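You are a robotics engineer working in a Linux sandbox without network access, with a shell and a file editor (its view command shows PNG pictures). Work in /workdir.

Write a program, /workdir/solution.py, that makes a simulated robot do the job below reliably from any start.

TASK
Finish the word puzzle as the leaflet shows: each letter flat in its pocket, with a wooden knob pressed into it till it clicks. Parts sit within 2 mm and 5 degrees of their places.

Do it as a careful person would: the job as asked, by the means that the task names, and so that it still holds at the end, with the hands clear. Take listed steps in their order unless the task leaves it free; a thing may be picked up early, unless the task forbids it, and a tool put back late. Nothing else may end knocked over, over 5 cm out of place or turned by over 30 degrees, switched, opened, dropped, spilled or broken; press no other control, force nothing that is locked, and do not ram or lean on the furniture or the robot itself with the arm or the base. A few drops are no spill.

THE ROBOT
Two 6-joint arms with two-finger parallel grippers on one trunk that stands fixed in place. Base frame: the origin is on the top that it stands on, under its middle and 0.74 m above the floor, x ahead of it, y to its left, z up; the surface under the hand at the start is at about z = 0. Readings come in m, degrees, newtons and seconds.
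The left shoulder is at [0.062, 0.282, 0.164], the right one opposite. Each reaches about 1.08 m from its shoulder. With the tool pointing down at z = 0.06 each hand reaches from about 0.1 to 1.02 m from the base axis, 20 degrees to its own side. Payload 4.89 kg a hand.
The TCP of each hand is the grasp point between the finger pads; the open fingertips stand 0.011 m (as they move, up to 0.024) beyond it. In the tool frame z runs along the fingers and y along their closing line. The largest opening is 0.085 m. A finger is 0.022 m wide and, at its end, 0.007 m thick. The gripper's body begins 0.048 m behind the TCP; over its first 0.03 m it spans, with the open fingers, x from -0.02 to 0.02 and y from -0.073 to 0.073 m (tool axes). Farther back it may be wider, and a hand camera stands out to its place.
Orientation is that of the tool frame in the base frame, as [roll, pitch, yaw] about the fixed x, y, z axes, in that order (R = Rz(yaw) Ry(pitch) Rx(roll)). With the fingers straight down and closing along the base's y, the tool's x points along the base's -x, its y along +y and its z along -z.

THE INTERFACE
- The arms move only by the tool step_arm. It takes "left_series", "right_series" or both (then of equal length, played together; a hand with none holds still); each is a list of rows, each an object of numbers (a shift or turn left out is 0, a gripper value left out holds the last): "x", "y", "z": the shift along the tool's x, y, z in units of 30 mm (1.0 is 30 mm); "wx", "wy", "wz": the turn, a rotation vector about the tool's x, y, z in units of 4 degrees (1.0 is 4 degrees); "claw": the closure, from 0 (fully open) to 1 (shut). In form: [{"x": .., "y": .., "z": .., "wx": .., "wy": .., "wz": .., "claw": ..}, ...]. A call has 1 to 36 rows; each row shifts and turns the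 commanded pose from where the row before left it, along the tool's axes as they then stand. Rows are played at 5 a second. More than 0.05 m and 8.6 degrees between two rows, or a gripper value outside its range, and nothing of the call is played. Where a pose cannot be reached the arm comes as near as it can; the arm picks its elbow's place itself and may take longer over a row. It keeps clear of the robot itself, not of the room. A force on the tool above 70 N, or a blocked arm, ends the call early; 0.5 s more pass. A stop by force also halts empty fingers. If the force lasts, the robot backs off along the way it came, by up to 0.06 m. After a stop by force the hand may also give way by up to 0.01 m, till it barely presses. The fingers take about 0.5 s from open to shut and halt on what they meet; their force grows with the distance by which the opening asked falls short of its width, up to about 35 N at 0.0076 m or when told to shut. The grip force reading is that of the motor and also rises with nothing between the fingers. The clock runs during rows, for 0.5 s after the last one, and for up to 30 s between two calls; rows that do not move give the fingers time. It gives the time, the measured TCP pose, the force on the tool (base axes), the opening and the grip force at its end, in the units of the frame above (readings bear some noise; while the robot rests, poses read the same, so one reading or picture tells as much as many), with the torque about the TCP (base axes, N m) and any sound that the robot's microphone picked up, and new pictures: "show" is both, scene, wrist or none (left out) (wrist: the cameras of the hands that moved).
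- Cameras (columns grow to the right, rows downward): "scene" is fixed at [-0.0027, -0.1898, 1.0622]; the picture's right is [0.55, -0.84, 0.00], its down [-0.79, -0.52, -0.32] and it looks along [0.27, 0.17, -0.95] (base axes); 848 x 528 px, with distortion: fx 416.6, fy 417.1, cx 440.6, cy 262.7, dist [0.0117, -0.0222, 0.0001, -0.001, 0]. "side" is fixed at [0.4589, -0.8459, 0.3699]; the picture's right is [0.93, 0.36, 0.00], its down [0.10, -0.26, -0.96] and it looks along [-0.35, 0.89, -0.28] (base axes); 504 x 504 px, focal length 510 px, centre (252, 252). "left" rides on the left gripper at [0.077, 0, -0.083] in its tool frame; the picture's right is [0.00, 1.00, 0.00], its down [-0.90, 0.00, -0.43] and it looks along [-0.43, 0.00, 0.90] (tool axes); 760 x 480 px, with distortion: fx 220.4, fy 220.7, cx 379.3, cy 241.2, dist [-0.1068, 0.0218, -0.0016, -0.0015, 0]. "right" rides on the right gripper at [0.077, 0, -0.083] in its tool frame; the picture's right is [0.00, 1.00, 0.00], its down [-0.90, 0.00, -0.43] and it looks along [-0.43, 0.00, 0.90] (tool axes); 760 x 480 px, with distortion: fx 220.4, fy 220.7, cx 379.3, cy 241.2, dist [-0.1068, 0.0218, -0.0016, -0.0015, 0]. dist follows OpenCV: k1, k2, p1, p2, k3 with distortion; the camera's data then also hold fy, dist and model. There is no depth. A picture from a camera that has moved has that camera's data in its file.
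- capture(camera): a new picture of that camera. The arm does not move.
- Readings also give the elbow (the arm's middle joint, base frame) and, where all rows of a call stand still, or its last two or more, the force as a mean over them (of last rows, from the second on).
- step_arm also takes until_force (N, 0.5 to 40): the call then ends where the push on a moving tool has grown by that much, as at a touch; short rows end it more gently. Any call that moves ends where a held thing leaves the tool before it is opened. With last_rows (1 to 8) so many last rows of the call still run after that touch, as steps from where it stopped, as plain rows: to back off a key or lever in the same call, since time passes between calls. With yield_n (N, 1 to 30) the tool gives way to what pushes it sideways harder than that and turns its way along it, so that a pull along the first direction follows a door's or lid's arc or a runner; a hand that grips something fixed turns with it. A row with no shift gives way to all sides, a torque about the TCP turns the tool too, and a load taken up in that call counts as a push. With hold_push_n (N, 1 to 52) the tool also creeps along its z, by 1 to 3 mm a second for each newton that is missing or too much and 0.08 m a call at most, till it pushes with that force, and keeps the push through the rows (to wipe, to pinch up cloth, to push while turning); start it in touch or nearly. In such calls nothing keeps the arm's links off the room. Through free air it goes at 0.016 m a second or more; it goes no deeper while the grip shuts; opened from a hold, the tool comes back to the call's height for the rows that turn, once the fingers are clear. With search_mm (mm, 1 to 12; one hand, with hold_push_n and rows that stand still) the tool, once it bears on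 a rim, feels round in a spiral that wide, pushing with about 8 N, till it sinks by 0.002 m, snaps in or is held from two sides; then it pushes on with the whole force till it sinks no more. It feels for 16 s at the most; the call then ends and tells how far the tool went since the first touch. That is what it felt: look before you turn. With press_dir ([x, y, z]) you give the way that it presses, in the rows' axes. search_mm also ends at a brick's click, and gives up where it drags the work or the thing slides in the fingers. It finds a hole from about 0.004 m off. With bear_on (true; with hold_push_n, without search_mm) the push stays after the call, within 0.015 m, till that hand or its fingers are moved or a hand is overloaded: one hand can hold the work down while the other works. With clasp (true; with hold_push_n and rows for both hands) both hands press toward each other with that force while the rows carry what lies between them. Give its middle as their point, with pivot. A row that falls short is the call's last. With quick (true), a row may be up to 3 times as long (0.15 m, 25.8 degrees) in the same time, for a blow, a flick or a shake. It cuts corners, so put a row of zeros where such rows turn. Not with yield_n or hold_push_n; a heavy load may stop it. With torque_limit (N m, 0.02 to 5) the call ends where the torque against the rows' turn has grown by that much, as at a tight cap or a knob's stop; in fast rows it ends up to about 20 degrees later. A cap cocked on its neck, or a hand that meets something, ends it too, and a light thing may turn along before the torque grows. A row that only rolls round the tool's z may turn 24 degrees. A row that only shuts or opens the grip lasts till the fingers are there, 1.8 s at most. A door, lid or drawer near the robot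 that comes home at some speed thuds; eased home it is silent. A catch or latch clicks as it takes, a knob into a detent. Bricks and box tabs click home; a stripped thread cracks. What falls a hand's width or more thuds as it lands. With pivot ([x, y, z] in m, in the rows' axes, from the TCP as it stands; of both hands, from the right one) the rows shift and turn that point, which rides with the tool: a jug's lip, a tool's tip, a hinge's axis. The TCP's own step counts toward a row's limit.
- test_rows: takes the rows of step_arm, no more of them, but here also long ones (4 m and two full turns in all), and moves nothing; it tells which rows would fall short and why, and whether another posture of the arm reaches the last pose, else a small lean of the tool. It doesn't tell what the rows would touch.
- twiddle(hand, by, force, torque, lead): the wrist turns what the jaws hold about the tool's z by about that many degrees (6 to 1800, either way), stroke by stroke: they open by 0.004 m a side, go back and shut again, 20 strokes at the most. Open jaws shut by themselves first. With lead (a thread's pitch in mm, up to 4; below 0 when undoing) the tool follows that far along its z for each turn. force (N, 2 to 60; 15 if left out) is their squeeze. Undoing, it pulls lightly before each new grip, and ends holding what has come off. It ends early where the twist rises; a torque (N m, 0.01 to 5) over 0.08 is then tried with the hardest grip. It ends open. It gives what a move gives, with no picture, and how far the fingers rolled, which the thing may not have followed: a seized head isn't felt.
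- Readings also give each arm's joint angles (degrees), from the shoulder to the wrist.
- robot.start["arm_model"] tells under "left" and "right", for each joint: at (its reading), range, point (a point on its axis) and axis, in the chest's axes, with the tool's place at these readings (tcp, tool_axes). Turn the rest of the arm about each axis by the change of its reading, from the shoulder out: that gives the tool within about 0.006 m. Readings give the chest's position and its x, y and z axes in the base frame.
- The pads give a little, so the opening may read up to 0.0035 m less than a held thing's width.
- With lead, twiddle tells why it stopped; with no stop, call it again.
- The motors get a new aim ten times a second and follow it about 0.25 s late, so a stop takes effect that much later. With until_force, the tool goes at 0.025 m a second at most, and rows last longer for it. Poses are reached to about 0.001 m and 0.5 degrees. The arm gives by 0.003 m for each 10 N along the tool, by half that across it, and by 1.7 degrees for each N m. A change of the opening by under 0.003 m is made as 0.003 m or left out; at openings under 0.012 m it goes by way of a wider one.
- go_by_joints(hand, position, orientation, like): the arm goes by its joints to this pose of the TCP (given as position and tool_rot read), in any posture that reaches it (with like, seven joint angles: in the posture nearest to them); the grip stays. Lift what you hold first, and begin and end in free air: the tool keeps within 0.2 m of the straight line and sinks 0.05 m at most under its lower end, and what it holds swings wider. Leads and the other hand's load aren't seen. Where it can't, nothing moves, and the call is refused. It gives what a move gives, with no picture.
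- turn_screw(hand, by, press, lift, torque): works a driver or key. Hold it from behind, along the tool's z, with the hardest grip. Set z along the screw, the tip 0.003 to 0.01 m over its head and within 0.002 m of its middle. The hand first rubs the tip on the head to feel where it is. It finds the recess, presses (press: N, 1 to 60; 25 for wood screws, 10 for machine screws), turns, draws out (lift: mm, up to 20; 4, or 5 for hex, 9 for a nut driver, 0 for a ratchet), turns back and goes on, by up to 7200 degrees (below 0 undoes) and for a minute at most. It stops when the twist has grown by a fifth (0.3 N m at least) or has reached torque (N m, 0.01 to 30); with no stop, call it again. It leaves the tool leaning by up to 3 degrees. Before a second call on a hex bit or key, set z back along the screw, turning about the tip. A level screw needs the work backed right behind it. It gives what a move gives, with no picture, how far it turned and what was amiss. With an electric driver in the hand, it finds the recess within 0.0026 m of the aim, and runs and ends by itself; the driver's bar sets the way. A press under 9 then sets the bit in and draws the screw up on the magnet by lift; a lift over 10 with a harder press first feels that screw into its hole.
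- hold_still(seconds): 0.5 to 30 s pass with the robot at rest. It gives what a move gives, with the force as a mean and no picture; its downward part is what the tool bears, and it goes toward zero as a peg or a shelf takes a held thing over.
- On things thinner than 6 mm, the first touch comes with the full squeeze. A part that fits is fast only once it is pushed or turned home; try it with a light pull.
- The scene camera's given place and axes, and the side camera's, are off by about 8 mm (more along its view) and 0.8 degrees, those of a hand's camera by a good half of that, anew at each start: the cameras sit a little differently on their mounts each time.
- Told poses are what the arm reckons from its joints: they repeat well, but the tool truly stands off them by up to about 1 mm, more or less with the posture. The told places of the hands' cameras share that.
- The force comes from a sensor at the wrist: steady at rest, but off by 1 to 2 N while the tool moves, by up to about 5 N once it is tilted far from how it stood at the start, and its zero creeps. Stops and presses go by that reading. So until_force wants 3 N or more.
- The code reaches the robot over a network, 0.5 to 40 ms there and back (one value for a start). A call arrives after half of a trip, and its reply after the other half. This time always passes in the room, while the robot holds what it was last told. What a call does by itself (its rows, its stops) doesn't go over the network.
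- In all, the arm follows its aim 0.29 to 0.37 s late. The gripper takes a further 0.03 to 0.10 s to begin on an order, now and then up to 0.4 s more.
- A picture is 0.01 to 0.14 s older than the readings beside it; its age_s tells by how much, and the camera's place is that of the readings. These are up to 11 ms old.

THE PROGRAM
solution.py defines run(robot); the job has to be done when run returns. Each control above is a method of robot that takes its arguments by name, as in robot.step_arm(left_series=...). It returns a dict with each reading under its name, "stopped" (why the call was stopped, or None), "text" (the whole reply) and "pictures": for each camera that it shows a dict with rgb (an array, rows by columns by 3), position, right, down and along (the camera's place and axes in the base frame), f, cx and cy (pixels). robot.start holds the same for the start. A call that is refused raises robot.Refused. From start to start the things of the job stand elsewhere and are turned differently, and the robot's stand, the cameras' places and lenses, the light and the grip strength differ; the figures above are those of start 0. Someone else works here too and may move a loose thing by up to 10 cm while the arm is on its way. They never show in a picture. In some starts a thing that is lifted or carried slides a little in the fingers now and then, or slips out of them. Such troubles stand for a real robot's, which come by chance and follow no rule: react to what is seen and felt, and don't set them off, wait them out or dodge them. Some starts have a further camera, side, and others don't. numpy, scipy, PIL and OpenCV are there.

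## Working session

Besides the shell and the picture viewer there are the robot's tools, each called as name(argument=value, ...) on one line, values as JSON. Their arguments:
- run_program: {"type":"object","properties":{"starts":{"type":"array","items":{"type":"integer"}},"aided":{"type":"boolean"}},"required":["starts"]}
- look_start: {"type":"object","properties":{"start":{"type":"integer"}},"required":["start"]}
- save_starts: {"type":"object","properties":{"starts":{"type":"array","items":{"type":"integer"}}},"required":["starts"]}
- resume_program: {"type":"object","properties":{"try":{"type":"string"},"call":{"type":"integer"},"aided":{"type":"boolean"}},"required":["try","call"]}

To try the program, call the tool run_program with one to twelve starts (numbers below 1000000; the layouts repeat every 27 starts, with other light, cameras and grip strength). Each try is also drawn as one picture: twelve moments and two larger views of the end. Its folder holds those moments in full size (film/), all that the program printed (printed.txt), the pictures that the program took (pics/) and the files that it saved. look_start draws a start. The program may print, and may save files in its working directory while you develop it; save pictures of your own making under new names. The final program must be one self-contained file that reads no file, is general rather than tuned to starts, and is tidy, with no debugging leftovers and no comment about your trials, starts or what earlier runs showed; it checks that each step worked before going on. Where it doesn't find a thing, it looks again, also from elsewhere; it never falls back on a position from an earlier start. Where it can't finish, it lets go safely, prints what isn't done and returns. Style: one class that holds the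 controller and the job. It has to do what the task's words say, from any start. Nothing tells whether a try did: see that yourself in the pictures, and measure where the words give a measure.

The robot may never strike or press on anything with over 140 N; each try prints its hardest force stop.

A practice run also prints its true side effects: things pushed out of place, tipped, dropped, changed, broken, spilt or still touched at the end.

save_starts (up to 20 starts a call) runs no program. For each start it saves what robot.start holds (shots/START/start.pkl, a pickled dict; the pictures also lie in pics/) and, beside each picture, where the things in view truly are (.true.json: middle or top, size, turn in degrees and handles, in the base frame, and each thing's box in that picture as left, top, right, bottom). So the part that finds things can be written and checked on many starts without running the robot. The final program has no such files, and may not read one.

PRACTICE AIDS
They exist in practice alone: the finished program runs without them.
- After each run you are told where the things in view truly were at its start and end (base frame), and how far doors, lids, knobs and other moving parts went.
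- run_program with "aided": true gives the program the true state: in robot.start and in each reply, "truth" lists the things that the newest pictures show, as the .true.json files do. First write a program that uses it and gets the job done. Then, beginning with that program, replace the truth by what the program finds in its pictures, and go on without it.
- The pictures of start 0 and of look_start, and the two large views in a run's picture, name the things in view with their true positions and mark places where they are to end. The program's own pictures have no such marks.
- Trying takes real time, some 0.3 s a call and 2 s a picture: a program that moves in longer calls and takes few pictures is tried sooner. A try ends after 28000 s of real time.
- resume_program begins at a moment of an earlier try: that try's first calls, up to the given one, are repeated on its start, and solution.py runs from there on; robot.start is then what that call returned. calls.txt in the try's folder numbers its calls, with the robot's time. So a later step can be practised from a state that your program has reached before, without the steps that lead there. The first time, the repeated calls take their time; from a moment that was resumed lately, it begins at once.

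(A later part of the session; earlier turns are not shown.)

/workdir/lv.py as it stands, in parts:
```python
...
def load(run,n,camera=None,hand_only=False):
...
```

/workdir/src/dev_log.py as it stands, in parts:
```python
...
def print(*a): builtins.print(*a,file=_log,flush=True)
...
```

```bash
cd /workdir && cat src/a_geom.py
```

```text
"""Finishes the PLAY word puzzle: each letter into its pocket, then a knob into it, as the leaflet orders."""
import itertools
from types import SimpleNamespace as Record

import cv2
import numpy as np
from scipy.spatial.transform import Rotation

MM = 1e-3
UP = np.array([0.0, 0.0, 1.0])


def altered(record, **changes):
    return Record(**{**vars(record), **changes})


# ---------------------------------------------------------------- geometry (m, degrees; poses are 4 x 4)

def length(v):
    return np.linalg.norm(v, axis=-1)


def unit(v):
    return v / (length(v)[..., None] + 1e-12)


def dot(a, b):
    return np.sum(a * b, axis=-1)


def vec(*parts):
    return np.stack(np.broadcast_arrays(*parts), axis=-1).astype(float)


def grid(*axes):
    return vec(*np.meshgrid(*axes, indexing="ij")).reshape(-1, len(axes))


def wrap(angle):
    return (angle + 180.0) % 360.0 - 180.0


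def heading(azimuth, dip=0.0):
    """Unit vector of an azimuth and a dip below the horizontal."""
    a, d = np.radians(azimuth), np.radians(dip)
    return vec(np.cos(a) * np.cos(d), np.sin(a) * np.cos(d), -np.sin(d))


def azimuth_of(v):
    return np.degrees(np.arctan2(v[..., 1], v[..., 0]))


def frame(origin, azimuth=0.0, dip=0.0):
    """Pose whose x has that azimuth and dip, and whose y is level."""
    return from_axes(origin, heading(azimuth, dip), heading(azimuth, dip - 90.0))


def tool_frame(origin, azimuth, lean=0.0):
    """Tool pose with the camera toward an azimuth; a positive lean points the fingers that way too."""
    return from_axes(origin, heading(azimuth, -lean), heading(azimuth, 90.0 - lean))


def from_axes(origin, x, z):
    origin, x, z = np.broadcast_arrays(origin, x, z)
    pose = np.zeros(x.shape[:-1] + (4, 4))
    pose[..., :3, :] = np.stack([x, np.cross(z, x), z, origin], -1)
    pose[..., 3, 3] = 1.0
    return pose


def from_twist(twist):
    """Pose of a shift and a rotation vector."""
    turn = Rotation.from_rotvec(twist[3:], degrees=True).as_matrix()
    return from_axes(twist[:3], turn[:, 0], turn[:, 2])


def to_twist(pose):
    return np.r_[place(pose), Rotation.from_matrix(pose[:3, :3]).as_rotvec(degrees=True)]


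def place(pose):
    return pose[..., :3, 3]


def yaw(pose):
    return azimuth_of(pose[..., :3, 0])


def dip_of(pose):
    return -np.degrees(np.arcsin(np.clip(pose[..., 2, 0], -1, 1)))


def shifted(pose, shift):
    return frame(shift) @ pose


def carried(pose, points):
    """Points (n, 3) given in a pose's own axes, in the axes that the pose is given in."""
    return points @ np.swapaxes(pose[..., :3, :3], -1, -2) + place(pose)[..., None, :]


inverse = np.linalg.inv


def segment_gap(a0, a1, b0, b1):
    """Least distance between the segments a0-a1 and b0-b1."""
    u, v, w = a1 - a0, b1 - b0, a0 - b0
    uu, vv, uv, uw, vw = dot(u, u) + 1e-12, dot(v, v) + 1e-12, dot(u, v), dot(u, w), dot(v, w)
    s = np.clip((uv * vw - vv * uw) / (uu * vv - uv * uv + 1e-14), 0, 1)
    t = np.clip((uv * s + vw) / vv, 0, 1)
    s = np.clip((uv * t - uw) / uu, 0, 1)
    return length(w + s[..., None] * u - t[..., None] * v)


def sample(image, pixels, method=cv2.INTER_LINEAR):
    """An image's values at pixels (..., 2), given as (column, row)."""
    flat = np.float32(pixels).reshape(-1, 2)
    rows = np.resize(flat, (len(flat) // 256 + 1, 256, 2))
    values = cv2.remap(image, rows, None, method, borderMode=cv2.BORDER_REPLICATE)
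    return values.reshape(-1, *image.shape[2:])[:len(flat)].reshape(pixels.shape[:-1] + image.shape[2:])


def signed_distance(mask):
    """By how many pixels each pixel lies outside a mask."""
    return cv2.distanceTransform(1 - mask, cv2.DIST_L2, 5) - cv2.distanceTransform(mask, cv2.DIST_L2, 5)


def outline_gap(shape, points):
    """How far outside a flat shape's outline points lie, given in its own axes."""
    return sample(shape.distance, points[..., 1::-1] / MM + len(shape.distance) // 2)


def solid(pose, half, rounding=0.0, shape=None):
    """A box of those half sizes, grown by a rounding; with a shape, only what lies within its outline."""
    return Record(pose=pose, half=np.array(half, float), rounding=rounding, shape=shape)


def solid_gap(points, solids, reach=0.05):
    """Distance of points (..., 3) from the nearest solid, negative inside; exact up to the reach."""
    flat = points.reshape(-1, 3)
    gap = np.full(len(flat), reach)
    for body in solids:
        local = (flat - place(body.pose)) @ body.pose[:3, :3]
        out = np.abs(local) - body.half
        near = np.flatnonzero(np.maximum(np.maximum(out[:, 0], out[:, 1]), out[:, 2]) < body.rounding + reach)
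        out = out[near] if body.shape is None else vec(outline_gap(body.shape, local[near]), out[near, 2])
        gap[near] = np.minimum(gap[near], length(np.maximum(out, 0)) + np.minimum(out.max(-1), 0) - body.rounding)
    return gap.reshape(points.shape[:-1])


def ground(points, solids, inset=0.0):
    """Height of the table, or of the flat things on it, under points."""
    height = np.zeros(points.shape[:-1])
    for body in solids:
        if body.shape is not None:
            over = outline_gap(body.shape, carried(inverse(body.pose), points)) < -inset
            height = np.maximum(height, over * (place(body.pose)[2] + body.half[2]))
    return height


# ---------------------------------------------------------------- the robot

MIRROR = {"right": np.array([1.0, 1.0, 1.0]), "left": np.array([1.0, -1.0, 1.0])}
OTHER = {"right": "left", "left": "right"}
SHOULDER = np.array([0.06, -0.42, 0.164])
JOINT_LOW = np.array([-167.0, -92.0, 10.0, -62.0, 14.0, -171.0])
JOINT_HIGH = np.array([167.0, 109.0, 156.0, 269.0, 166.0, 171.0])
DRAWN_IN = np.array([0.0, -35.0, 100.0, 65.0, 90.0, 0.0])
PARKED = np.array([-165.0, -10.0, 90.0, 80.0, 90.0, 0.0])
FULL_OPENING = 0.0852
PAD_HALF_WIDTH = 0.011
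CAMERA = np.array([0.077, 0.0, -0.083])
# The camera mast's foot, plate and pole, and the arms' flared feet, as capsules: both ends and a radius.
STAND = np.array([[-0.015, 0, 0, -0.015, 0, 0.05, 0.05],
                  [-0.11, 0.014, 0.11, 0.054, 0.014, 0.11, 0.014], [-0.11, -0.014, 0.11, 0.054, -0.014, 0.11, 0.014],
                  [-0.02, 0, 0.11, -0.2, 0, 1.05, 0.03],
                  [0.06, 0.42, -0.02, 0.06, 0.42, 0.01, 0.083], [0.06, -0.42, -0.02, 0.06, -0.42, 0.01, 0.083]])
STAND = Record(a=STAND[:, :3], b=STAND[:, 3:6], radius=STAND[:, 6])
MARGINS = np.array([22, 22, 18, 6, 6, 5, 5]) * MM
# The robot's own limit for its elbow at the mast is known only roughly, so room to spare there counts for less.
MAST_SHARE = 0.15
JOINT_COST = np.array([0.02, 0.02, 0.02, 0.01, 0.01, 0.01])
HOVER = 0.05
TABLE = solid(frame(-UP), [2.0, 2.0, 1.0])
TRAVEL_FLOOR = solid(frame(-UP), [2.0, 2.0, 1.043])
UNSURVEYED = solid(frame(vec(0.7, 0, 0)), [0.3, 1.0, 0.28])


def fingertip(opening):
    """How far the fingertips stand beyond the TCP."""
    return np.sqrt(0.0575 ** 2 - (opening / 2 - 0.0055) ** 2) - 0.033


def arm_chain(hand, q):
    """Points and directions along an arm for joint angles q (..., 6), in the base frame."""
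    _, q2, q3, q4, q5, q6 = np.moveaxis(np.radians(q), -1, 0)[..., None]
    out, side = heading(q[..., 0]), heading(q[..., 0] + 90.0)
    upper = np.sin(q2) * out + np.cos(q2) * UP
    fore = np.sin(q2 + q3) * out + np.cos(q2 + q3) * UP
    link = np.cos(q2 + q3 - q4) * out - np.sin(q2 + q3 - q4) * UP
    z = np.cross(side, link) * np.sin(q5) + side * np.cos(q5)
    x = -link * np.cos(q6) - np.cross(z, link) * np.sin(q6)
    elbow = SHOULDER + 0.425 * upper
    wrist = elbow + 0.392 * fore
    tcp = wrist + 0.134 * side + 0.1 * link + 0.242 * z
    m = MIRROR[hand]
    return Record(shoulder=SHOULDER * m + 0 * out, elbow=elbow * m, wrist=wrist * m, side=side * m, upper=upper * m,
                  link=link * m, tool=from_axes(tcp * m, x * m, z * m))


def joints_for(hand, tool):
    """Joint angles (..., 6) for tool poses, with the elbow up; NaN where out of reach or range."""
    m = MIRROR[hand]
    x, z = tool[..., :3, 0] * m, tool[..., :3, 2] * m
    w = place(tool) * m - 0.242 * z - SHOULDER
    with np.errstate(invalid="ignore", divide="ignore"):
        q1 = azimuth_of(w) - np.degrees(np.arcsin(0.134 / np.hypot(w[..., 0], w[..., 1])))
        out, side = heading(q1), heading(q1 + 90.0)
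        link = unit(np.cross(z, side))
        w = w - 0.1 * link
        reach, rise = dot(w, out), w[..., 2]
        q3 = np.arccos((reach ** 2 + rise ** 2 - 0.425 ** 2 - 0.392 ** 2) / (2 * 0.425 * 0.392))
        q2 = np.arctan2(reach, rise) - np.arctan2(0.392 * np.sin(q3), 0.425 + 0.392 * np.cos(q3))
        q4 = q2 + q3 - np.arctan2(-link[..., 2], dot(link, out))
        q6 = np.arctan2(-dot(x, np.cross(z, link)), -dot(x, link))
        q = np.degrees(vec(np.radians(q1), q2, q3, q4, np.arccos(dot(z, side)), q6))
        q[..., 3] = wrap(q[..., 3] - 104.0) + 104.0
        return np.where(np.all((q >= JOINT_LOW) & (q <= JOINT_HIGH), -1, keepdims=True), q, np.nan)


def arm_capsules(hand, q, opening):
    """An arm as capsules: foot, shoulder, upper arm, elbow, forearm, two wrist links, then the hand's parts."""
    c = arm_chain(hand, q)
    bend = c.wrist + 0.134 * c.side
    half = opening / 2

    def tool(*point):
        return carried(c.tool, vec(*point)[..., None, :])[..., 0, :]

    parts = [(c.shoulder - 0.12 * UP, c.shoulder + 0.019 * UP, 0.062),
             (c.shoulder + 0.038 * c.side, c.shoulder + 0.158 * c.side, 0.06),
             (c.shoulder + 0.138 * c.side, c.shoulder + 0.138 * c.side + 0.4 * c.upper, 0.05),
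             (c.elbow + 0.027 * c.side, c.elbow + 0.147 * c.side, 0.055),
             (c.elbow + 0.007 * c.side, c.wrist + 0.007 * c.side, 0.038),
             (c.wrist - 0.013 * c.side, c.wrist + 0.127 * c.side, 0.04),
             (bend - 0.01 * c.link, bend + 0.11 * c.link, 0.04),
             (tool(0, 0, -0.262), tool(0, 0, -0.1), 0.04),
             (tool(0.082, -0.006, -0.094), tool(0.082, 0.006, -0.094), 0.024),
             (tool(-0.04, 0, -0.11), tool(-0.04, 0, -0.083), 0.016),
             (tool(0, -0.036 - 0.4 * half, -0.062), tool(0, 0.036 + 0.4 * half, -0.062), 0.021),
             (tool(0, -0.02 - 0.7 * half, -0.045), tool(0, -0.004 - half, -0.015), 0.016),
             (tool(0, 0.02 + 0.7 * half, -0.045), tool(0, 0.004 + half, -0.015), 0.016)]
    return Record(a=np.stack([a for a, _, _ in parts], -2), b=np.stack([b for _, b, _ in parts], -2),
                  radius=np.array([radius for _, _, radius in parts]), tool=c.tool)


def capsule_gap(one, some, other, others):
    """Least gap between some capsules of one body and some of another."""
    gaps = segment_gap(one.a[..., some, None, :], one.b[..., some, None, :],
                       other.a[..., None, others, :], other.b[..., None, others, :])
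    return (gaps - one.radius[some, None] - other.radius[others]).min((-1, -2))


def finger_points(opening):
    """Points over the inner and outer faces of both fingers, in the tool's axes."""
    x, back, outer, side = grid(np.linspace(-1, 1, 5) * PAD_HALF_WIDTH, np.array([0, 5, 11, 19, 30]) * MM,
                                [0, 1], [-1, 1]).T
    opening = np.asarray(opening)[..., None]
    return vec(x, side * (opening / 2 + outer * (0.0072 + 0.15 * back)), fingertip(opening) - back)


def clearance(hand, q, opening, solids, other_q=PARKED):
    """Room to spare for an arm in the postures q (n, 6); negative where it comes too near to anything."""
    arm, other = arm_capsules(hand, q, opening), arm_capsules(OTHER[hand], other_q, FULL_OPENING)
    balls = np.linspace(arm.a[:, 4:11], arm.b[:, 4:11], 5, axis=2)
    return np.min([capsule_gap(arm, np.s_[5:], arm, np.s_[:3]) - 0.036,
                   capsule_gap(arm, np.s_[8:], arm, np.s_[3:5]) - 0.02,
                   capsule_gap(arm, np.s_[2:], other, np.s_[:]) - 0.036,
                   (capsule_gap(arm, np.s_[2:4], STAND, np.s_[3:4]) - 0.028) * MAST_SHARE,
                   capsule_gap(arm, np.s_[4:], STAND, np.s_[:]) - 0.007,
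                   (solid_gap(balls, solids + [TABLE], 0.07) - (arm.radius[4:11] + MARGINS)[:, None]).min((1, 2)),
                   solid_gap(carried(arm.tool, finger_points(opening)) + MM * UP, solids).min(1) - 1.2 * MM], 0)


def room(hand, tools, opening, solids, lifts=(0.0, 0.012, HOVER)):
    """The least clearance on the way straight down to tool poses (n, 4, 4); negative too where out of reach."""
    spare, opening = np.ones(len(tools)), np.broadcast_to(opening, len(tools))
    for lift in lifts:
        q = joints_for(hand, shifted(tools, lift * UP))
        spare[np.isnan(q[:, 0])] = -1.0
        free = spare > 0
        if free.any():
            spare[free] = np.minimum(spare[free], clearance(hand, q[free], opening[free], solids))
    return spare
```

```bash
cd /workdir && cat src/c_camera.py src/dev_log.py xp.py; cat runs/025_start125/printed.txt | tail -5; ls runs/025_start125 | grep -v "^v_"
```

```text
# ---------------------------------------------------------------- pictures

# Log ratios red/green and green/blue against the table top; then where the likeness ramps up and down, as shares
# of that colour: from grey toward it, beyond it, and aside from it.
COLOURS = {"P": ((1.05, -0.08), (0.3, 0.65), (2.0, 3.0), (0.25, 0.45)),
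           "L": ((0.17, 1.1), (0.4, 0.7), (2.0, 3.0), (0.15, 0.3)),
           "A": ((-0.58, 0.63), (0.25, 0.65), (2.0, 3.0), (0.3, 0.55)),
           "Y": ((-0.37, -0.65), (0.25, 0.65), (2.0, 3.0), (0.3, 0.55)),
           "wood": ((0.14, 0.21), (0.25, 0.62), (1.7, 2.2), (0.28, 0.52)),
           "brown": ((0.28, 0.2), (0.3, 0.7), (1.6, 2.0), (0.25, 0.45))}
BALL = unit(np.delete(grid([-1, 0, 1], [-1, 0, 1], [-1, 0, 1]), 13, 0))


def ramp(value, start, end):
    return np.clip((value - start) / (end - start), 0, 1)


def make_view(picture, camera):
    """A picture with its camera's data, and a mask of where it is open to the table."""
    red, green, blue = cv2.split(cv2.GaussianBlur(np.log(picture["rgb"].astype(np.float32) + 4), (0, 0), 0.7))
    return Record(told=from_axes(np.array(picture["position"]), unit(picture["right"]), unit(picture["along"])),
                  focal=np.array([picture["f"], picture.get("fy", picture["f"])]), camera=camera, layers={},
                  centre=np.array([picture["cx"], picture["cy"]]), distortion=picture.get("dist", np.zeros(5)),
                  tint=np.dstack([red - green, green - blue]), light=(red + green + blue) / 3,
                  open=np.pad(np.ones_like(red)[2:-2, 2:-2], 2), backdrop=np.full_like(red, 99))


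def cover(view, pieces):
    """A view without what convex pieces, each given by its corners, hide in it."""
    mask, eye = np.ones_like(view.open), eye_pose(view)
    for piece in pieces:
        ahead = piece[unit(piece - place(eye)) @ eye[:3, 2] > 0.3]
        if len(ahead) > 2:
            cv2.fillConvexPoly(mask, cv2.convexHull(project(view, ahead).astype(np.int32)), 0)
    return altered(view, open=view.open * cv2.erode(mask, np.ones((5, 5))))


def with_backdrop(view, board, flats):
    """A view that knows by how many pixels each of its pixels lies outside the bare wood of the board."""
    def outlines(name, pose, level):
        return [np.int32(8 * project(view, carried(pose, loop + level * SHAPES[name].top * UP))) for loop in SHAPES[name].loops]

    wood = cv2.fillPoly(np.zeros(view.open.shape, np.uint8), outlines("board", board, 1.0), 1, shift=3)
    for flat, level in itertools.product(flats, (0.5, 0.75, 1.0)):
        cv2.fillPoly(wood, outlines(flat.name, flat.pose, level), 0, shift=3)
    return altered(view, backdrop=np.clip(signed_distance(wood), -99, 99))


def capsule_pieces(body, some):
    balls = np.linspace(body.a[some], body.b[some], 5, axis=1)[:, :, None] + body.radius[some, None, None, None] * BALL
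    balls[..., 2] = np.maximum(balls[..., 2], 2 * HEAD_RADIUS)
    return list(np.concatenate([balls[:, :-1], balls[:, 1:]], 2).reshape(-1, 2 * len(BALL), 3))


def solid_pieces(body):
    corners = grid([0, 1], [0, 1], [-1, 2])
    return [carried(body.pose, (cell + corners * 2 / 3) * (body.half + body.rounding))
            for cell in grid([-1, -1 / 3, 1 / 3], [-1, -1 / 3, 1 / 3], [-1 / 3])]


def eye_pose(view):
    """Where the camera of a view stood: its told pose, corrected by its calibration."""
    return view.told @ view.camera.correction


def project(view, points):
    """Pixel (column, row) of base-frame points; far outside the picture for those behind the camera."""
    pose = eye_pose(view)
    local = (points - place(pose)) @ pose[:3, :3]
    x, y = np.moveaxis(local[..., :2] / np.maximum(local[..., 2:], 1e-4), -1, 0)
    k1, k2, p1, p2, k3 = view.distortion
    rr = np.minimum(x * x + y * y, 100.0)
    gain = 1 + rr * (k1 + rr * (k2 + rr * k3))
    bent = vec(x * gain + 2 * p1 * x * y + p2 * (rr + 2 * x * x), y * gain + p1 * (rr + 2 * y * y) + 2 * p2 * x * y)
    return np.clip(bent * view.focal + view.centre, -1e4, 1e4).astype(np.float32)


def plane(centre, half, step):
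    """A level grid (nx, ny, 3) about a point."""
    x, y = (np.arange(-round(size / step), round(size / step) + 1) * step for size in np.broadcast_to(half, 2))
    return centre + vec(x[:, None], y, 0)


def table_tint(views, points):
    """The commonest tint over points of the table: the white balance of a camera."""
    seen = [(view, project(view, points)) for view in views]
    tints = np.concatenate([sample(view.tint, pixels)[sample(view.open, pixels) > 0.9] for view, pixels in seen])
    tint = np.median(tints, 0)
    for radius in (0.15, 0.1, 0.06):
        tint = np.median(tints[length(tints - tint) < radius], 0)
    return tint


def layers(view, colour):
    """How like a colour each pixel is, and an image that is higher on things of that colour than round them.

    Of a letter only the bright top face counts, without its walls and its hole.
    """
    if colour not in view.layers:
        (a, b), toward, beyond, aside = COLOURS[colour]
        share, off = cv2.split(cv2.transform(view.tint - view.camera.white.astype(np.float32),
                                             np.array([[a, b], [b, -a]]) / (a * a + b * b)))
        off = np.abs(cv2.GaussianBlur(off, (0, 0), 1.2))
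        field = like = ramp(share, *toward) * (1 - ramp(share, *beyond)) * (1 - ramp(off, *aside))
        shade = cv2.dilate(view.light - 3 * (like < 0.8), np.ones((9, 9) if colour in WORD else (21, 21))) - view.light
        if colour in WORD:
            field = like = like * ramp(shade, 0.9, 0.3)
        if colour == "wood":
            like = like * ramp(shade, 1.3, 0.8)
            field = ramp(share, *toward) * (1 - ramp(off, 0.8, 1.5)) + view.light
        view.layers[colour] = like, field - view.light * (colour == "brown")
    return view.layers[colour]


# ---------------------------------------------------------------- finding and fitting things

SOFT_SLOPE = {"wood": 30.0}


def evidence(views, measure, points):
    """The mean over views of measure(view, pixels) on a level grid, the nearer and steeper views counting more."""
    total, weights = 0.0, 1e-6
    for view in views:
        pixels, sight = project(view, points), place(eye_pose(view)) - points
        weight = (sample(view.open, pixels) * (sight[..., 2] / dot(sight, sight)) ** 3)[..., None]
        total, weights = total + weight * measure(view, pixels), weights + weight
    return np.float32(total / weights)


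def saturated_slope(values, step, soft):
    slope = np.dstack(np.gradient(cv2.GaussianBlur(values, (0, 0), 0.6), step))
    return slope / (length(slope)[..., None] + soft)


def peaks(scores, spacing, least, count):
    """Indices of the highest cells of a grid that top all those within a spacing."""
    window = np.ones((2 * int(spacing) + 1,) * 2)
    cells = np.argwhere((scores >= cv2.dilate(scores, window)) & (scores > least))
    return sorted(map(tuple, cells), key=lambda cell: -scores[cell])[:count]


def edges(view, shape, pose, reach):
    """For the contour points that a view shows: how far out the nearest edge lies, and how clear it is.

    The edges of the board's wood are not taken for a knob's, and against that wood a knob may be lighter or darker.
    """
    eye = place(eye_pose(view))
    points, normals = contour(shape, pose, eye)
    pixel = length(points - eye) / view.focal[0]
    spacing = np.maximum(reach, 1.5 * pixel)[:, None] / 8
    steps = np.arange(-10, 11)
    across = points[:, None] + (spacing * steps)[..., None] * normals[:, None]
    pixels = project(view, across)
    profile = sample(layers(view, shape.colour)[1], pixels, cv2.INTER_CUBIC)
    slope = (profile[:, :-4] + profile[:, 1:-3] - profile[:, 3:-1] - profile[:, 4:]) / (6 * spacing)
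    usable = np.ones(slope.shape, bool)
    if shape.loops is None:
        gap = sample(view.backdrop, pixels)
        inward, gap = (gap[:, :-4] - gap[:, 4:]) * pixel[:, None] > 1.2 * spacing, gap[:, 2:-2]
        usable = (np.abs(gap) > 3.3) | inward
        slope = cv2.GaussianBlur(slope * usable, (1, 5), 1.2)
        slope = np.where(gap < -3.3, np.abs(slope), slope * usable)
    slope, steps = np.maximum(slope, 0), steps[2:-2]
    clear = slope ** 2 / (slope ** 2 + SOFT_SLOPE.get(shape.colour, 60.0) ** 2)
    peak = (clear * (1 - 0.3 * (steps / 8) ** 2)).argmax(1)
    near = slope ** 3 * (np.abs(steps - steps[peak, None]) <= np.maximum(1.3 * pixel[:, None] / spacing, 1))
    offset = dot(near, steps) / (near.sum(1) + 1e-9) * spacing[:, 0]
    shown = (sample(view.open, pixels[:, 7:14]).min(1) > 0.9) & usable[:, 8]
    return Record(points=points[shown], normals=normals[shown], pixel=pixel[shown], offset=offset[shown],
                  clear=clear[np.arange(len(peak)), peak][shown], support=clear[shown, 6:11].max(1), share=shown.mean())


def lever(pose, points, normals):
    """How a twist in a pose's axes moves points along their normals."""
    return np.c_[normals @ pose[:3, :3], np.cross(points - place(pose), normals) @ pose[:3, :3] * np.radians(1)]


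FLAT = np.array([0.03, 0.03, 1e-6, 1e-3, 1e-3, 20.0])
LOOSE = np.array([0.01, 0.01, 0.01, 1e-3, 20.0, 30.0])
RESTING = np.array([0.01, 0.01, 0.3 * MM, 1e-3, 1.0, 30.0])
ASKEW = np.array([0.01, 0.01, 0.01, 10.0, 10.0, 10.0])
NEAR_FLAT = np.array([2 * MM, 2 * MM, 1e-6, 1e-3, 1e-3, 2.0])
NEAR_LYING = np.array([0.7 * MM, 0.7 * MM, 0.05 * MM, 1e-3, 0.2, 3.0])
STANDING = np.array([2 * MM, MM, MM, 1e-3, 2.0, 2.0])
BOARD_PLAY = np.array([0.2 * MM, 0.2 * MM, 1e-6, 1e-3, 1e-3, 0.1])
HELD_LETTER = np.array([MM, MM, 0.1 * MM, 0.5, 0.5, 2.0])
HELD_KNOB = np.array([0.3 * MM, 0.3 * MM, 0.1 * MM, 1e-3, 0.5, 1.0])
MOUNTING = np.array([0.005, 0.005, 0.005, 0.6, 0.6, 0.6])


def fit(views, shape, pose, freedom, reaches=(4, 3, 2, 1.5, 1.5), calibrate=False):
    """A pose moved onto the edges in the views, each of its six ways about as far as its freedom allows.

    With calibrate, the correction of the views' camera is fitted along with it.
    """
    camera, start = views[0].camera, pose
    spread = np.r_[freedom, MOUNTING if calibrate else np.full(6, 1e-9)]
    for reach in reaches:
        moved = np.r_[to_twist(inverse(start) @ pose), to_twist(camera.correction) * calibrate] / spread
        rows, offsets, weights, scales = [], [], [], []
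        for view in views:
            seen = edges(view, shape, pose, reach * MM)
            rows.append(np.c_[lever(pose, seen.points, seen.normals), -lever(eye_pose(view), seen.points, seen.normals)])
            offsets.append(seen.offset)
            weights.append(seen.clear ** 2 / seen.pixel ** 2 * 2)
            scales.append(np.maximum(seen.pixel * 0.7, reach * MM / 4))
        rows, offsets, weights, scales = (np.concatenate(a) for a in (rows, offsets, weights, scales))
        rows, change = rows * spread, np.zeros(12)
        for _ in range(4):
            trust = weights / (1 + ((offsets - rows @ change) / (scales * 2)) ** 2) ** 2
            change = np.linalg.solve((rows.T * trust) @ rows + np.eye(12), (rows.T * trust) @ offsets - moved)
        pose = pose @ from_twist(change[:6] * spread[:6])
        if calibrate:
            camera.correction = camera.correction @ from_twist(change[6:] * spread[6:])
    return pose


def agreement(views, shape, pose):
    """From 0 to 1, how well the views bear a pose out, the nearer ones counting more."""
    score, total = 0.0, 1e-9
    for view in views:
        seen = edges(view, shape, pose, 1.5 * MM)
        if seen.share > (0.08 if shape.lifted else 0.18):
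            inside = project(view, seen.points - seen.normals * 2.2 * MM)
            weight = seen.share / seen.pixel.mean() ** 3
            score += weight * (seen.support * sample(layers(view, shape.colour)[0], inside)).mean()
            total += weight
    return score / total


def find_flat(views, shape, centre, half, step, turn_step=10):
    """The likeliest (agreement, pose) of a flat thing that lies within a half size of a point."""
    def measure(view, pixels):
        like, field = (sample(layer, pixels) for layer in layers(view, shape.colour))
        return np.dstack([saturated_slope(field, step, 60.0), like])

    points, angles = plane(centre + shape.top * UP, half, step), np.arange(0, 360, turn_step)
    slope_x, slope_y, like = cv2.split(evidence(views, measure, points))
    rim = sum(length(loop - np.roll(loop, 1, 0)).sum() for loop in shape.loops)
    image = (like - 1) / stencil(shape.loops, 0, step).sum()
    image -= (np.gradient(slope_x, axis=0) + np.gradient(slope_y, axis=1)) * step / rim
    scores = np.array([cv2.filter2D(image, -1, stencil(shape.loops, angle, step), borderType=cv2.BORDER_REPLICATE)
                       for angle in angles])
    poses = [fit(views, shape, frame(points[i, j] - shape.top * UP, angles[scores[:, i, j].argmax()]), FLAT)
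             for i, j in peaks(scores.max(0), 6 * MM / step, -0.4, 3)]
    return best([(0.0, frame(centre))] + [(agreement(views, shape, pose), pose) for pose in poses])


import pickle,builtins,time,traceback,sys
_log=open('log.txt','w')
def print(*a): builtins.print(*a,file=_log,flush=True)
np.set_printoptions(precision=1,suppress=True,linewidth=200)
COL=dict(P='red l',L='yellow l',A='green l',Y='blue l',knob='wooden knob',block='block')
def _d(name,pose): return f"{name}({place(pose)[0]*1e3:.1f},{place(pose)[1]*1e3:.1f},{place(pose)[2]*1e3:.1f} y{yaw(pose):.1f} d{dip_of(pose):.1f}"+(f" r{np.degrees(np.arcsin(pose[2,1])):.1f})" if name!='knob' else ')')
_agreement=agreement
class Dev(WordPuzzle):
    n=0; truth=None; depth=0
    def err(self,name,pose):
        if not self.truth: return ''
        c=carried(pose,np.array([[dict(P=.0149,L=.01385,knob=.009).get(name,0),0,0 if name=='knob' else .0055]]))[0]
        T=[t for t in self.truth if COL[name] in t['name'] and (name=='block' or 'block' not in t['name'])]
        if not T: return '[no truth]'
        t=min(T,key=lambda t:length(c-t['centre']))
        return f"[err {(c-t['centre'])*1e3} tyaw {t['yaw']} tilt {t['tilt']}]"
    def picture(self):
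        cap=self.robot.capture; box={}
        class R:
            def capture(s,**k): box['o']=cap(**k); return box['o']
        rob,self.robot=self.robot,R()
        try: v=super().picture()
        finally: self.robot=rob
        o=box['o']; self.truth=o.get('truth') or None
        pic=dict(o['pictures'][self.hand]); pic['rgb']=cv2.imencode('.png',pic['rgb'])[1]
        pickle.dump(dict(pic=pic,tool=self.tool(),w=self.width(),hand=self.hand,tag=sys._getframe(1).f_code.co_name,truth=self.truth,q=self.joints(),camera=self.camera,cameras=self.cameras,flats=self.flats,knobs=self.knobs,fixed=self.fixed,furniture=self.furniture,held=self.held),open(f'v_{self.n:03d}.pkl','wb')); self.n+=1
        return v
    def send(self,rows,**k):
        r=super().send(rows,**k); st=r['stopped'] or ''
        if st or r.get('heard') or 'hold_push_n' in k:
            print('    send',*[f'{a}={b}' for a,b in k.items() if a!='press_dir'],'|','touch' if 'as much as was asked' in st else st[:90],'|',r.get('heard') or '',place(self.tool())*1e3,'w%.1f'%(self.width()*1e3),np.array(r.get(self.hand+'_mean force',r[self.hand+'_wrist_force'])))
        return r
    def roll_clear(self,knob,tool,stroke):
        print('ROLL',_d('knob',knob.pose),stroke*1e3,f'v{self.n}'); super().roll_clear(knob,tool,stroke)
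    def play(self,path,*a,**k):
        r=super().play(path,*a,**k)
        if not r and not self.readings['stopped']: print('    ASTRAY',to_twist(inverse(path[-1])@self.tool())*[1e3,1e3,1e3,1,1,1],self.joints())
        return r
    def travel(self,goal):
        r=super().travel(goal)
        if not r: print('    travel failed',goal)
        return r
    def calibrate(self,board):
        v=super().calibrate(board); b=self.camera.board
        print('calibrate',self.hand,len(v),b is not None and _d('B',b),to_twist(self.camera.correction)*[1e3,1e3,1e3,1,1,1]); return v
    def scan(self,views):
        super().scan(views)
        print('scan',len(views),*[_d(t.name,t.pose) for t in self.flats.values()],*[f"k{middle(k)*1e3}{k.rank:.2f}" for k in self.knobs],'furn',*[place(b.pose)*100 for b in self.furniture])
    def inspect(self,c):
        n=self.n; old=list(self.knobs); super().inspect(c)
        print(f"inspect {c*1e3} v{n}-{self.n-1} t{self.readings['time_s']}")
        for t in self.things():
            if t.fresh or (t.name=='knob' and not any(t is o for o in old) and not any(t is o for o in self.fixed.values())): print('   ',_d(t.name,t.pose),'seated' if getattr(t,'seated',0) else '',self.err(t.name,t.pose))
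    def take(self,thing,grip):
        print('take',self.hand,_d(thing.name,thing.pose),f"az{yaw(grip.tool):.0f} lean{-dip_of(grip.tool):.0f} w{grip.width*1e3:.1f} open{grip.opening*1e3:.1f} cost{grip.cost:.1f} v{self.n}")
        super().take(thing,grip); print('    holds w%.1f'%(self.width()*1e3),to_twist(inverse(grip.held)@self.held.pose)*[1e3,1e3,1e3,1,1,1])
    def lower(self,goal):
        r=super().lower(goal); print('    lower short %.1f'%(r*1e3),sys._getframe(1).f_code.co_name); return r
    def look_in_hand(self):
        p=self.held.pose
        try: return super().look_in_hand()
        finally: print(f'    in hand v{self.n-1} w{self.width()*1e3:.1f}',to_twist(inverse(p)@self.held.pose)*[1e3,1e3,1e3,1,1,1],_d(self.held.thing.name,self.held.thing.pose),self.err(self.held.thing.name,self.held.thing.pose))
    def aim_home(self,goal):
        b=self.camera.board; t=super().aim_home(goal); print('    board',to_twist(inverse(b)@self.camera.board)[[0,1,5]]*[1e3,1e3,1],f"az{yaw(t):.0f} lean{-dip_of(t):.0f}",place(t)*1e3); return t
    def press(self,knob,letter):
        print('press',letter.name); super().press(knob,letter); print('PRESSED',letter.name,self.clicked,self.readings['time_s'])
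    def resume(self):
        self.recover() if self.held else 0; self.setbacks=0; self.survey=self.rise=lambda *a:0; t=self.travel; self.travel=lambda g:0; tt=self.take_turn
        def take_turn(h): self.hand=_S['hand']; del self.rise,self.travel,self.take_turn
        self.take_turn=take_turn; self.work()
def agreement(views,shape,pose):
    a=_agreement(views,shape,pose); f=sys._getframe(1).f_code.co_name
    if f in('come_down_to','look_in_hand','calibrate','look_over'): builtins.print(f' <{f[:4]} {a:.2f}>',file=_log,end='')
    return a
def run(robot):
    c=Dev(robot); t=time.process_time()
    try: c.run()
    except Exception: print(traceback.format_exc()); builtins.print('CRASH',traceback.format_exc()[-300:])
    builtins.print('done',''.join(c.fixed),'t',c.readings['time_s'],'pics',c.n,'cpu %.0f'%(time.process_time()-t))
# xp.py RUN N [expfile]: build a solution that restores the state saved with picture N (resume at the call printed)
import sys,pickle,base64,zlib,subprocess
run,n=sys.argv[1],int(sys.argv[2])
d=pickle.load(open(f'runs/{run}/v_{n:03d}.pkl','rb')); d.pop('pic')
caps=[l.split()[0] for l in open(f'runs/{run}/calls.txt') if 'capture' in l]
first=min(int(f[2:5]) for f in __import__('os').listdir(f'runs/{run}') if f.startswith('v_'))
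ns=len([f for f in __import__('os').listdir(f'runs/{run}') if f.startswith('v_')])
subprocess.run(['./mk.sh','dev_log'],check=True)
s=open('solution.py').read()+f'''
import base64,zlib
_S=pickle.loads(zlib.decompress(base64.b64decode({base64.b64encode(zlib.compress(pickle.dumps(d)))!r})))
def restore(robot):
    c=Dev(robot); d=_S; c.hand=d['hand']; c.cameras.update(d.get('cameras',{{}})); c.cameras[c.hand]=d['camera']; c.n={n}+1
    for k in ('flats','knobs','fixed','furniture','held'): setattr(c,k,d[k])
    c.opening[c.hand]=0.0 if c.held else d['w']
    if c.held: c.load=carried(c.held.pose,points_of(c.held.thing.name))
    return c
def run(robot):
    c=restore(robot); t=time.process_time()
    try: experiment(c)
    except Exception: print(traceback.format_exc()); builtins.print('CRASH',traceback.format_exc()[-300:])
    builtins.print('done',''.join(c.fixed),'t',c.readings['time_s'],'pics',c.n)
'''+(open(sys.argv[3]).read() if len(sys.argv)>3 else 'def experiment(c): c.resume()\n')
open('solution.py','w').write(s); print('resume at call',caps[n-first+len(caps)-ns])
done  t 559.2 pics 98 cpu 44
calls.txt
film
film.png
log.txt
pics
printed.txt
solution.py
```

```bash
cd /workdir && for f in runs/02[0-5]_*/log.txt; do awk -v f=$f '/^take/{t=$3} /held thing left/{print substr(f,6,13), t, $0}' $f; done | sed 's/send//; s/| the held thing left the tool|//' | tr -s ' ' | cut -c1-170
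```

```text
020_start2/lo P(42.4,-79.6,-0.0 | stopped in row 5 (right hand): the held thing left the tool; the commanded pose is now the | [216.7 158.2 94.1] w33.3 [-0.4 -0. 1.1]
020_start7/lo knob(238.5,298.6,7.9 | stopped in row 28 (right hand): the held thing left the tool; the commanded pose is now th | [170.3 185.3 101. ] w0.0 [-0.3 0.4 1.6]
020_start7/lo knob(322.8,-186.1,8.3 | stopped in row 12 (right hand): the held thing left the tool; the commanded pose is now th | [ 270. -120.6 79.2] w0.0 [1.6 0. 0.9]
020_start7/lo knob(353.8,-125.1,7.8 until_force=15.0 | stopped in row 4 (right hand): the held thing left the tool; the commanded pose is now the | [185.5 -36.9 61.3] w0.
022_start13/l L(83.9,299.2,-0.0 | stopped in row 1 (right hand): the held thing left the tool; the commanded pose is now the | [ 85.8 297.1 30.3] w52.9 [ 0.2 -1.5 9.4]
022_start13/l L(83.9,299.2,-0.0 | stopped in row 1 (right hand): the held thing left the tool; the commanded pose is now the | [ 85.8 297.1 30.4] w52.9 [1.1 0.6 2.5]
022_start14/l P(69.6,-50.6,-0.0 | stopped in row 1 (right hand): the held thing left the tool; the commanded pose is now the | [ 95.8 -45.7 33. ] w37.1 [ 2.5 -2.1 12.5]
022_start14/l P(46.0,-50.8,0.0 | stopped in row 3 (right hand): the held thing left the tool; the commanded pose is now the | [ 73.7 -44.4 64.7] w38.1 [-2.2 0.8 -1.1]
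022_start14/l P(39.9,-53.0,-0.0 | stopped in row 3 (right hand): the held thing left the tool; the commanded pose is now the | [ 67.6 -51.4 64.5] w38.5 [-2.3 0.6 -1. ]
022_start14/l P(34.4,-57.9,-0.0 | stopped in row 2 (right hand): the held thing left the tool; the commanded pose is now the | [ 66.8 -61. 30.6] w42.0 [ 4.2 -6. 8.9]
022_start15/l knob(192.8,58.6,7.3 | stopped in row 1 (right hand): the held thing left the tool; the commanded pose is now the | [188.2 68.4 39.6] w16.0 [-1. -0.9 9.8]
022_start22/l knob(354.1,185.7,7.6 | stopped in row 23 (right hand): the held thing left the tool; the commanded pose is now th | [236.5 48.4 98.6] w0.0 [-1.6 6.3 -0.2]
022_start22/l knob(282.2,-194.3,8.0 | stopped in row 6 (right hand): the held thing left the tool; the commanded pose is now the | thud [ 258.3 -143.1 110.2] w0.0 [-1.3 5
022_start22/l knob(277.9,-123.0,7.6 | stopped in row 4 (right hand): the held thing left the tool; the commanded pose is now the | [270.6 -86. 73.2] w0.0 [-3. 5. 0.5]
023_start26/l knob(245.1,-40.5,18.2 | stopped in row 3 (right hand): the held thing left the tool; the commanded pose is now the | [234.4 -35.6 81.3] w0.0 [ 0.1 0.1 -0.1]
023_start26/l knob(243.7,-37.4,18.3 | stopped in row 3 (right hand): the held thing left the tool; the commanded pose is now the | [232.9 -33.9 80.5] w0.0 [ 0.3 -0.3 -0.3
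023_start26/l knob(242.0,-37.4,18.1 | stopped in row 3 (right hand): the held thing left the tool; the commanded pose is now the | [230.8 -32.3 80.6] w0.0 [ 0.5 0. -0.2]
023_start39/l knob(353.7,-116.2,8.0 | stopped in row 9 (right hand): the held thing left the tool; the commanded pose is now the | [303. -73.5 84. ] w0.0 [ 1.3 -2.8 0. ]
025_start108/ knob(283.5,-145.8,7.5 until_force=15.0 | stopped in row 6 (right hand): the held thing left the tool; the commanded pose is now the | [241.3 12.8 59. ] w0.0
025_start111/ P(271.2,-145.9,-0.0 | stopped in row 10 (right hand): the held thing left the tool; the commanded pose is now th | [222.1 157.8 82.1] w33.2 [ 0. -0.1 0.1]
025_start111/ Y(363.4,-172.8,-0.0 | stopped in row 8 (right hand): the held thing left the tool; the commanded pose is now the | [ 334.1 -123.3 80.6] w0.0 [-0.1 -0.6 0.4]
025_start111/ Y(328.6,-146.8,-0.0 | stopped in row 11 (right hand): the held thing left the tool; the commanded pose is now th | [268. -73.7 83.8] w0.0 [ 0. -0.2 0.1]
025_start124/ P(83.9,111.4,-0.0 | stopped in row 3 (right hand): the held thing left the tool; the commanded pose is now the | [273.7 308.5 43.8] w33.3 [ 0.1 -0.2 0.1]
025_start124/ knob(406.7,25.1,7.9 | stopped in row 6 (right hand): the held thing left the tool; the commanded pose is now the | [394.1 75.3 77.2] w0.0 [-1.2 0.9 0.6]
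025_start124/ knob(304.8,37.9,8.4 | stopped in row 4 (right hand): the held thing left the tool; the commanded pose is now the | [314.7 53.7 189.1] w0.0 [ 0.6 -0.5 0.9]
025_start124/ knob(444.9,25.3,7.6 | stopped in row 19 (right hand): the held thing left the tool; the commanded pose is now th | [302.8 205.7 113.9] w0.0 [-0.5 0.5 0.4]
025_start124/ knob(263.8,-32.4,8.0 | stopped in row 7 (right hand): the held thing left the tool; the commanded pose is now the | [290.4 15.5 80.8] w0.0 [-1.7 0.4 1.1]
025_start125/ P(186.5,-152.6,-0.0 | stopped in row 15 (right hand): the held thing left the tool; the commanded pose is now th | [268. 83.2 113.5] w33.3 [0.1 0.3 0.7]
025_start125/ P(169.5,41.1,-0.0 | stopped in row 1 (right hand): the held thing left the tool; the commanded pose is now the | [167.3 44.8 29.9] w54.1 [ 0.3 2.5 15.2]
```

```bash
cd /workdir && python - <<'E'
import json
t=json.load(open('shots/1/pics/000_scene.true.json')) if __import__('os').path.exists('shots/1/pics/000_scene.true.json') else None
print(json.dumps(t)[:2500])
E
ls shots/1 shots/1/pics; cat runs/025_start125/calls.txt | sed -n 1,60p | cut -c1-200
```

```text
{"time_s": 0.0, "things": [{"name": "red letter", "centre": [0.113, -0.002, 0.006], "size": [0.045, 0.066, 0.011], "yaw": 92.0, "tilt": 0, "foot_top_z": [0.0, 0.011], "box": [568, 276, 598, 315]}, {"name": "yellow letter", "centre": [0.456, 0.186, 0.006], "size": [0.044, 0.066, 0.011], "yaw": 177.0, "tilt": 0, "foot_top_z": [0.0, 0.011], "box": [399, 139, 433, 170]}, {"name": "green letter", "centre": [0.445, 0.444, 0.006], "size": [0.057, 0.066, 0.011], "yaw": 171.0, "tilt": 0, "foot_top_z": [0.0, 0.011], "box": [266, 190, 305, 221]}, {"name": "blue letter", "centre": [0.342, -0.01, 0.006], "size": [0.052, 0.066, 0.011], "yaw": -152.0,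 "tilt": 0, "foot_top_z": [0.0, 0.011], "box": [526, 157, 560, 192]}, {"name": "wooden knob", "centre": [0.23, 0.002, 0.006], "size": [0.015, 0.015, 0.028], "yaw": -126.0, "tilt": 83, "foot_top_z": [-0.004, 0.017], "box": [549, 228, 559, 244]}, {"name": "wooden knob", "centre": [0.154, 0.325, 0.006], "size": [0.015, 0.015, 0.028], "yaw": -108.0, "tilt": 83, "foot_top_z": [-0.004, 0.017]}, {"name": "wooden knob", "centre": [0.243, 0.166, 0.016], "size": [0.015, 0.015, 0.028], "yaw": -32.0, "tilt": 114, "foot_top_z": [0.001, 0.031], "box": [459, 251, 474, 262]}, {"name": "wooden knob", "centre": [0.271, 0.448, 0.006], "size": [0.015, 0.015, 0.028], "yaw": -148.0, "tilt": 83, "foot_top_z": [-0.004, 0.017], "box": [302, 289, 319, 300]}, {"name": "leaflet", "centre": [0.629, 0.234, 0.133], "size": [0.42, 0.193, 0.265], "yaw": -98.0, "tilt": 0, "foot_top_z": [0.0, 0.265], "box": [194, -13, 484, 146]}, {"name": "knob block", "centre": [0.385, 0.21, 0.009], "size": [0.19, 0.044, 0.017], "yaw": -90.0, "tilt": 0, "foot_top_z": [0.0, 0.017], "box": [365, 165, 471, 221]}, {"name": "white supply box", "centre": [0.35, 0.71, 0.028], "size": [0.19, 0.13, 0.055], "yaw": -87.0, "tilt": 0, "foot_top_z": [0.0, 0.055], "box": [89, 240, 220, 332]}, {"name": "puzzle board", "centre": [0.265, 0.21, 0.006], "size": [0.29, 0.11, 0.011], "yaw": -90.0, "tilt": 0, "foot_top_z": [0.0, 0.011], "box": [354, 202, 523, 305]}, {"name": "brown supply box", "centre": [0.62, 0.73, 0.05], "size": [0.2, 0.15, 0.1], "yaw": -85.0, "tilt": 0, "foot_top_z": [0.0, 0.1], "box": [14, 85, 154, 173]}, {"name": "brown supply box", "centre": [0.36, -0.29, 0.028], "size": [0.19, 0.13, 0.055], "yaw": -94.0, "tilt": 0, "foot_top_z": [0.0, 0.055], "box": [617, 65, 752, 167]}]}
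shots/1:
pics
start.pkl

shots/1/pics:
000_left.json
000_left.png
000_left.true.json
000_right.json
000_right.png
000_right.true.json
000_scene.json
000_scene.png
000_scene.true.json
000_side.json
000_side.png
000_side.true.json
1 3.0 s step_arm
2 4.9 s step_arm
3 7.0 s step_arm
4 12.3 s step_arm
5 14.5 s step_arm
6 14.5 s capture
7 17.1 s step_arm
8 17.1 s capture
9 19.5 s step_arm
10 19.5 s capture
11 21.9 s step_arm
12 21.9 s capture
13 24.3 s step_arm
14 24.4 s capture
15 26.9 s step_arm
16 27.0 s capture
17 31.6 s step_arm
18 31.6 s capture
19 34.0 s step_arm
20 34.0 s capture
21 36.4 s step_arm
22 36.4 s capture
23 43.0 s step_arm
24 43.0 s capture
25 44.8 s step_arm
26 44.8 s capture
27 54.3 s step_arm
28 54.3 s capture
29 55.9 s step_arm
30 55.9 s capture
31 58.1 s step_arm
32 58.2 s capture
33 62.2 s step_arm
34 62.2 s capture
35 64.6 s step_arm
36 65.9 s step_arm
37 67.2 s step_arm
38 68.6 s step_arm
39 70.7 s step_arm
40 71.8 s step_arm
41 73.5 s step_arm
42 77.0 s step_arm
43 78.1 s step_arm
44 79.2 s step_arm
45 80.8 s step_arm
46 80.8 s capture
47 83.2 s step_arm
48 83.3 s capture
49 84.9 s step_arm
50 84.9 s capture
51 96.4 s step_arm
52 96.4 s capture
53 98.8 s step_arm
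54 100.9 s step_arm
55 102.2 s step_arm
56 103.7 s step_arm
57 105.9 s step_arm
58 108.7 s step_arm
59 109.7 s step_arm
60 110.9 s step_arm
```

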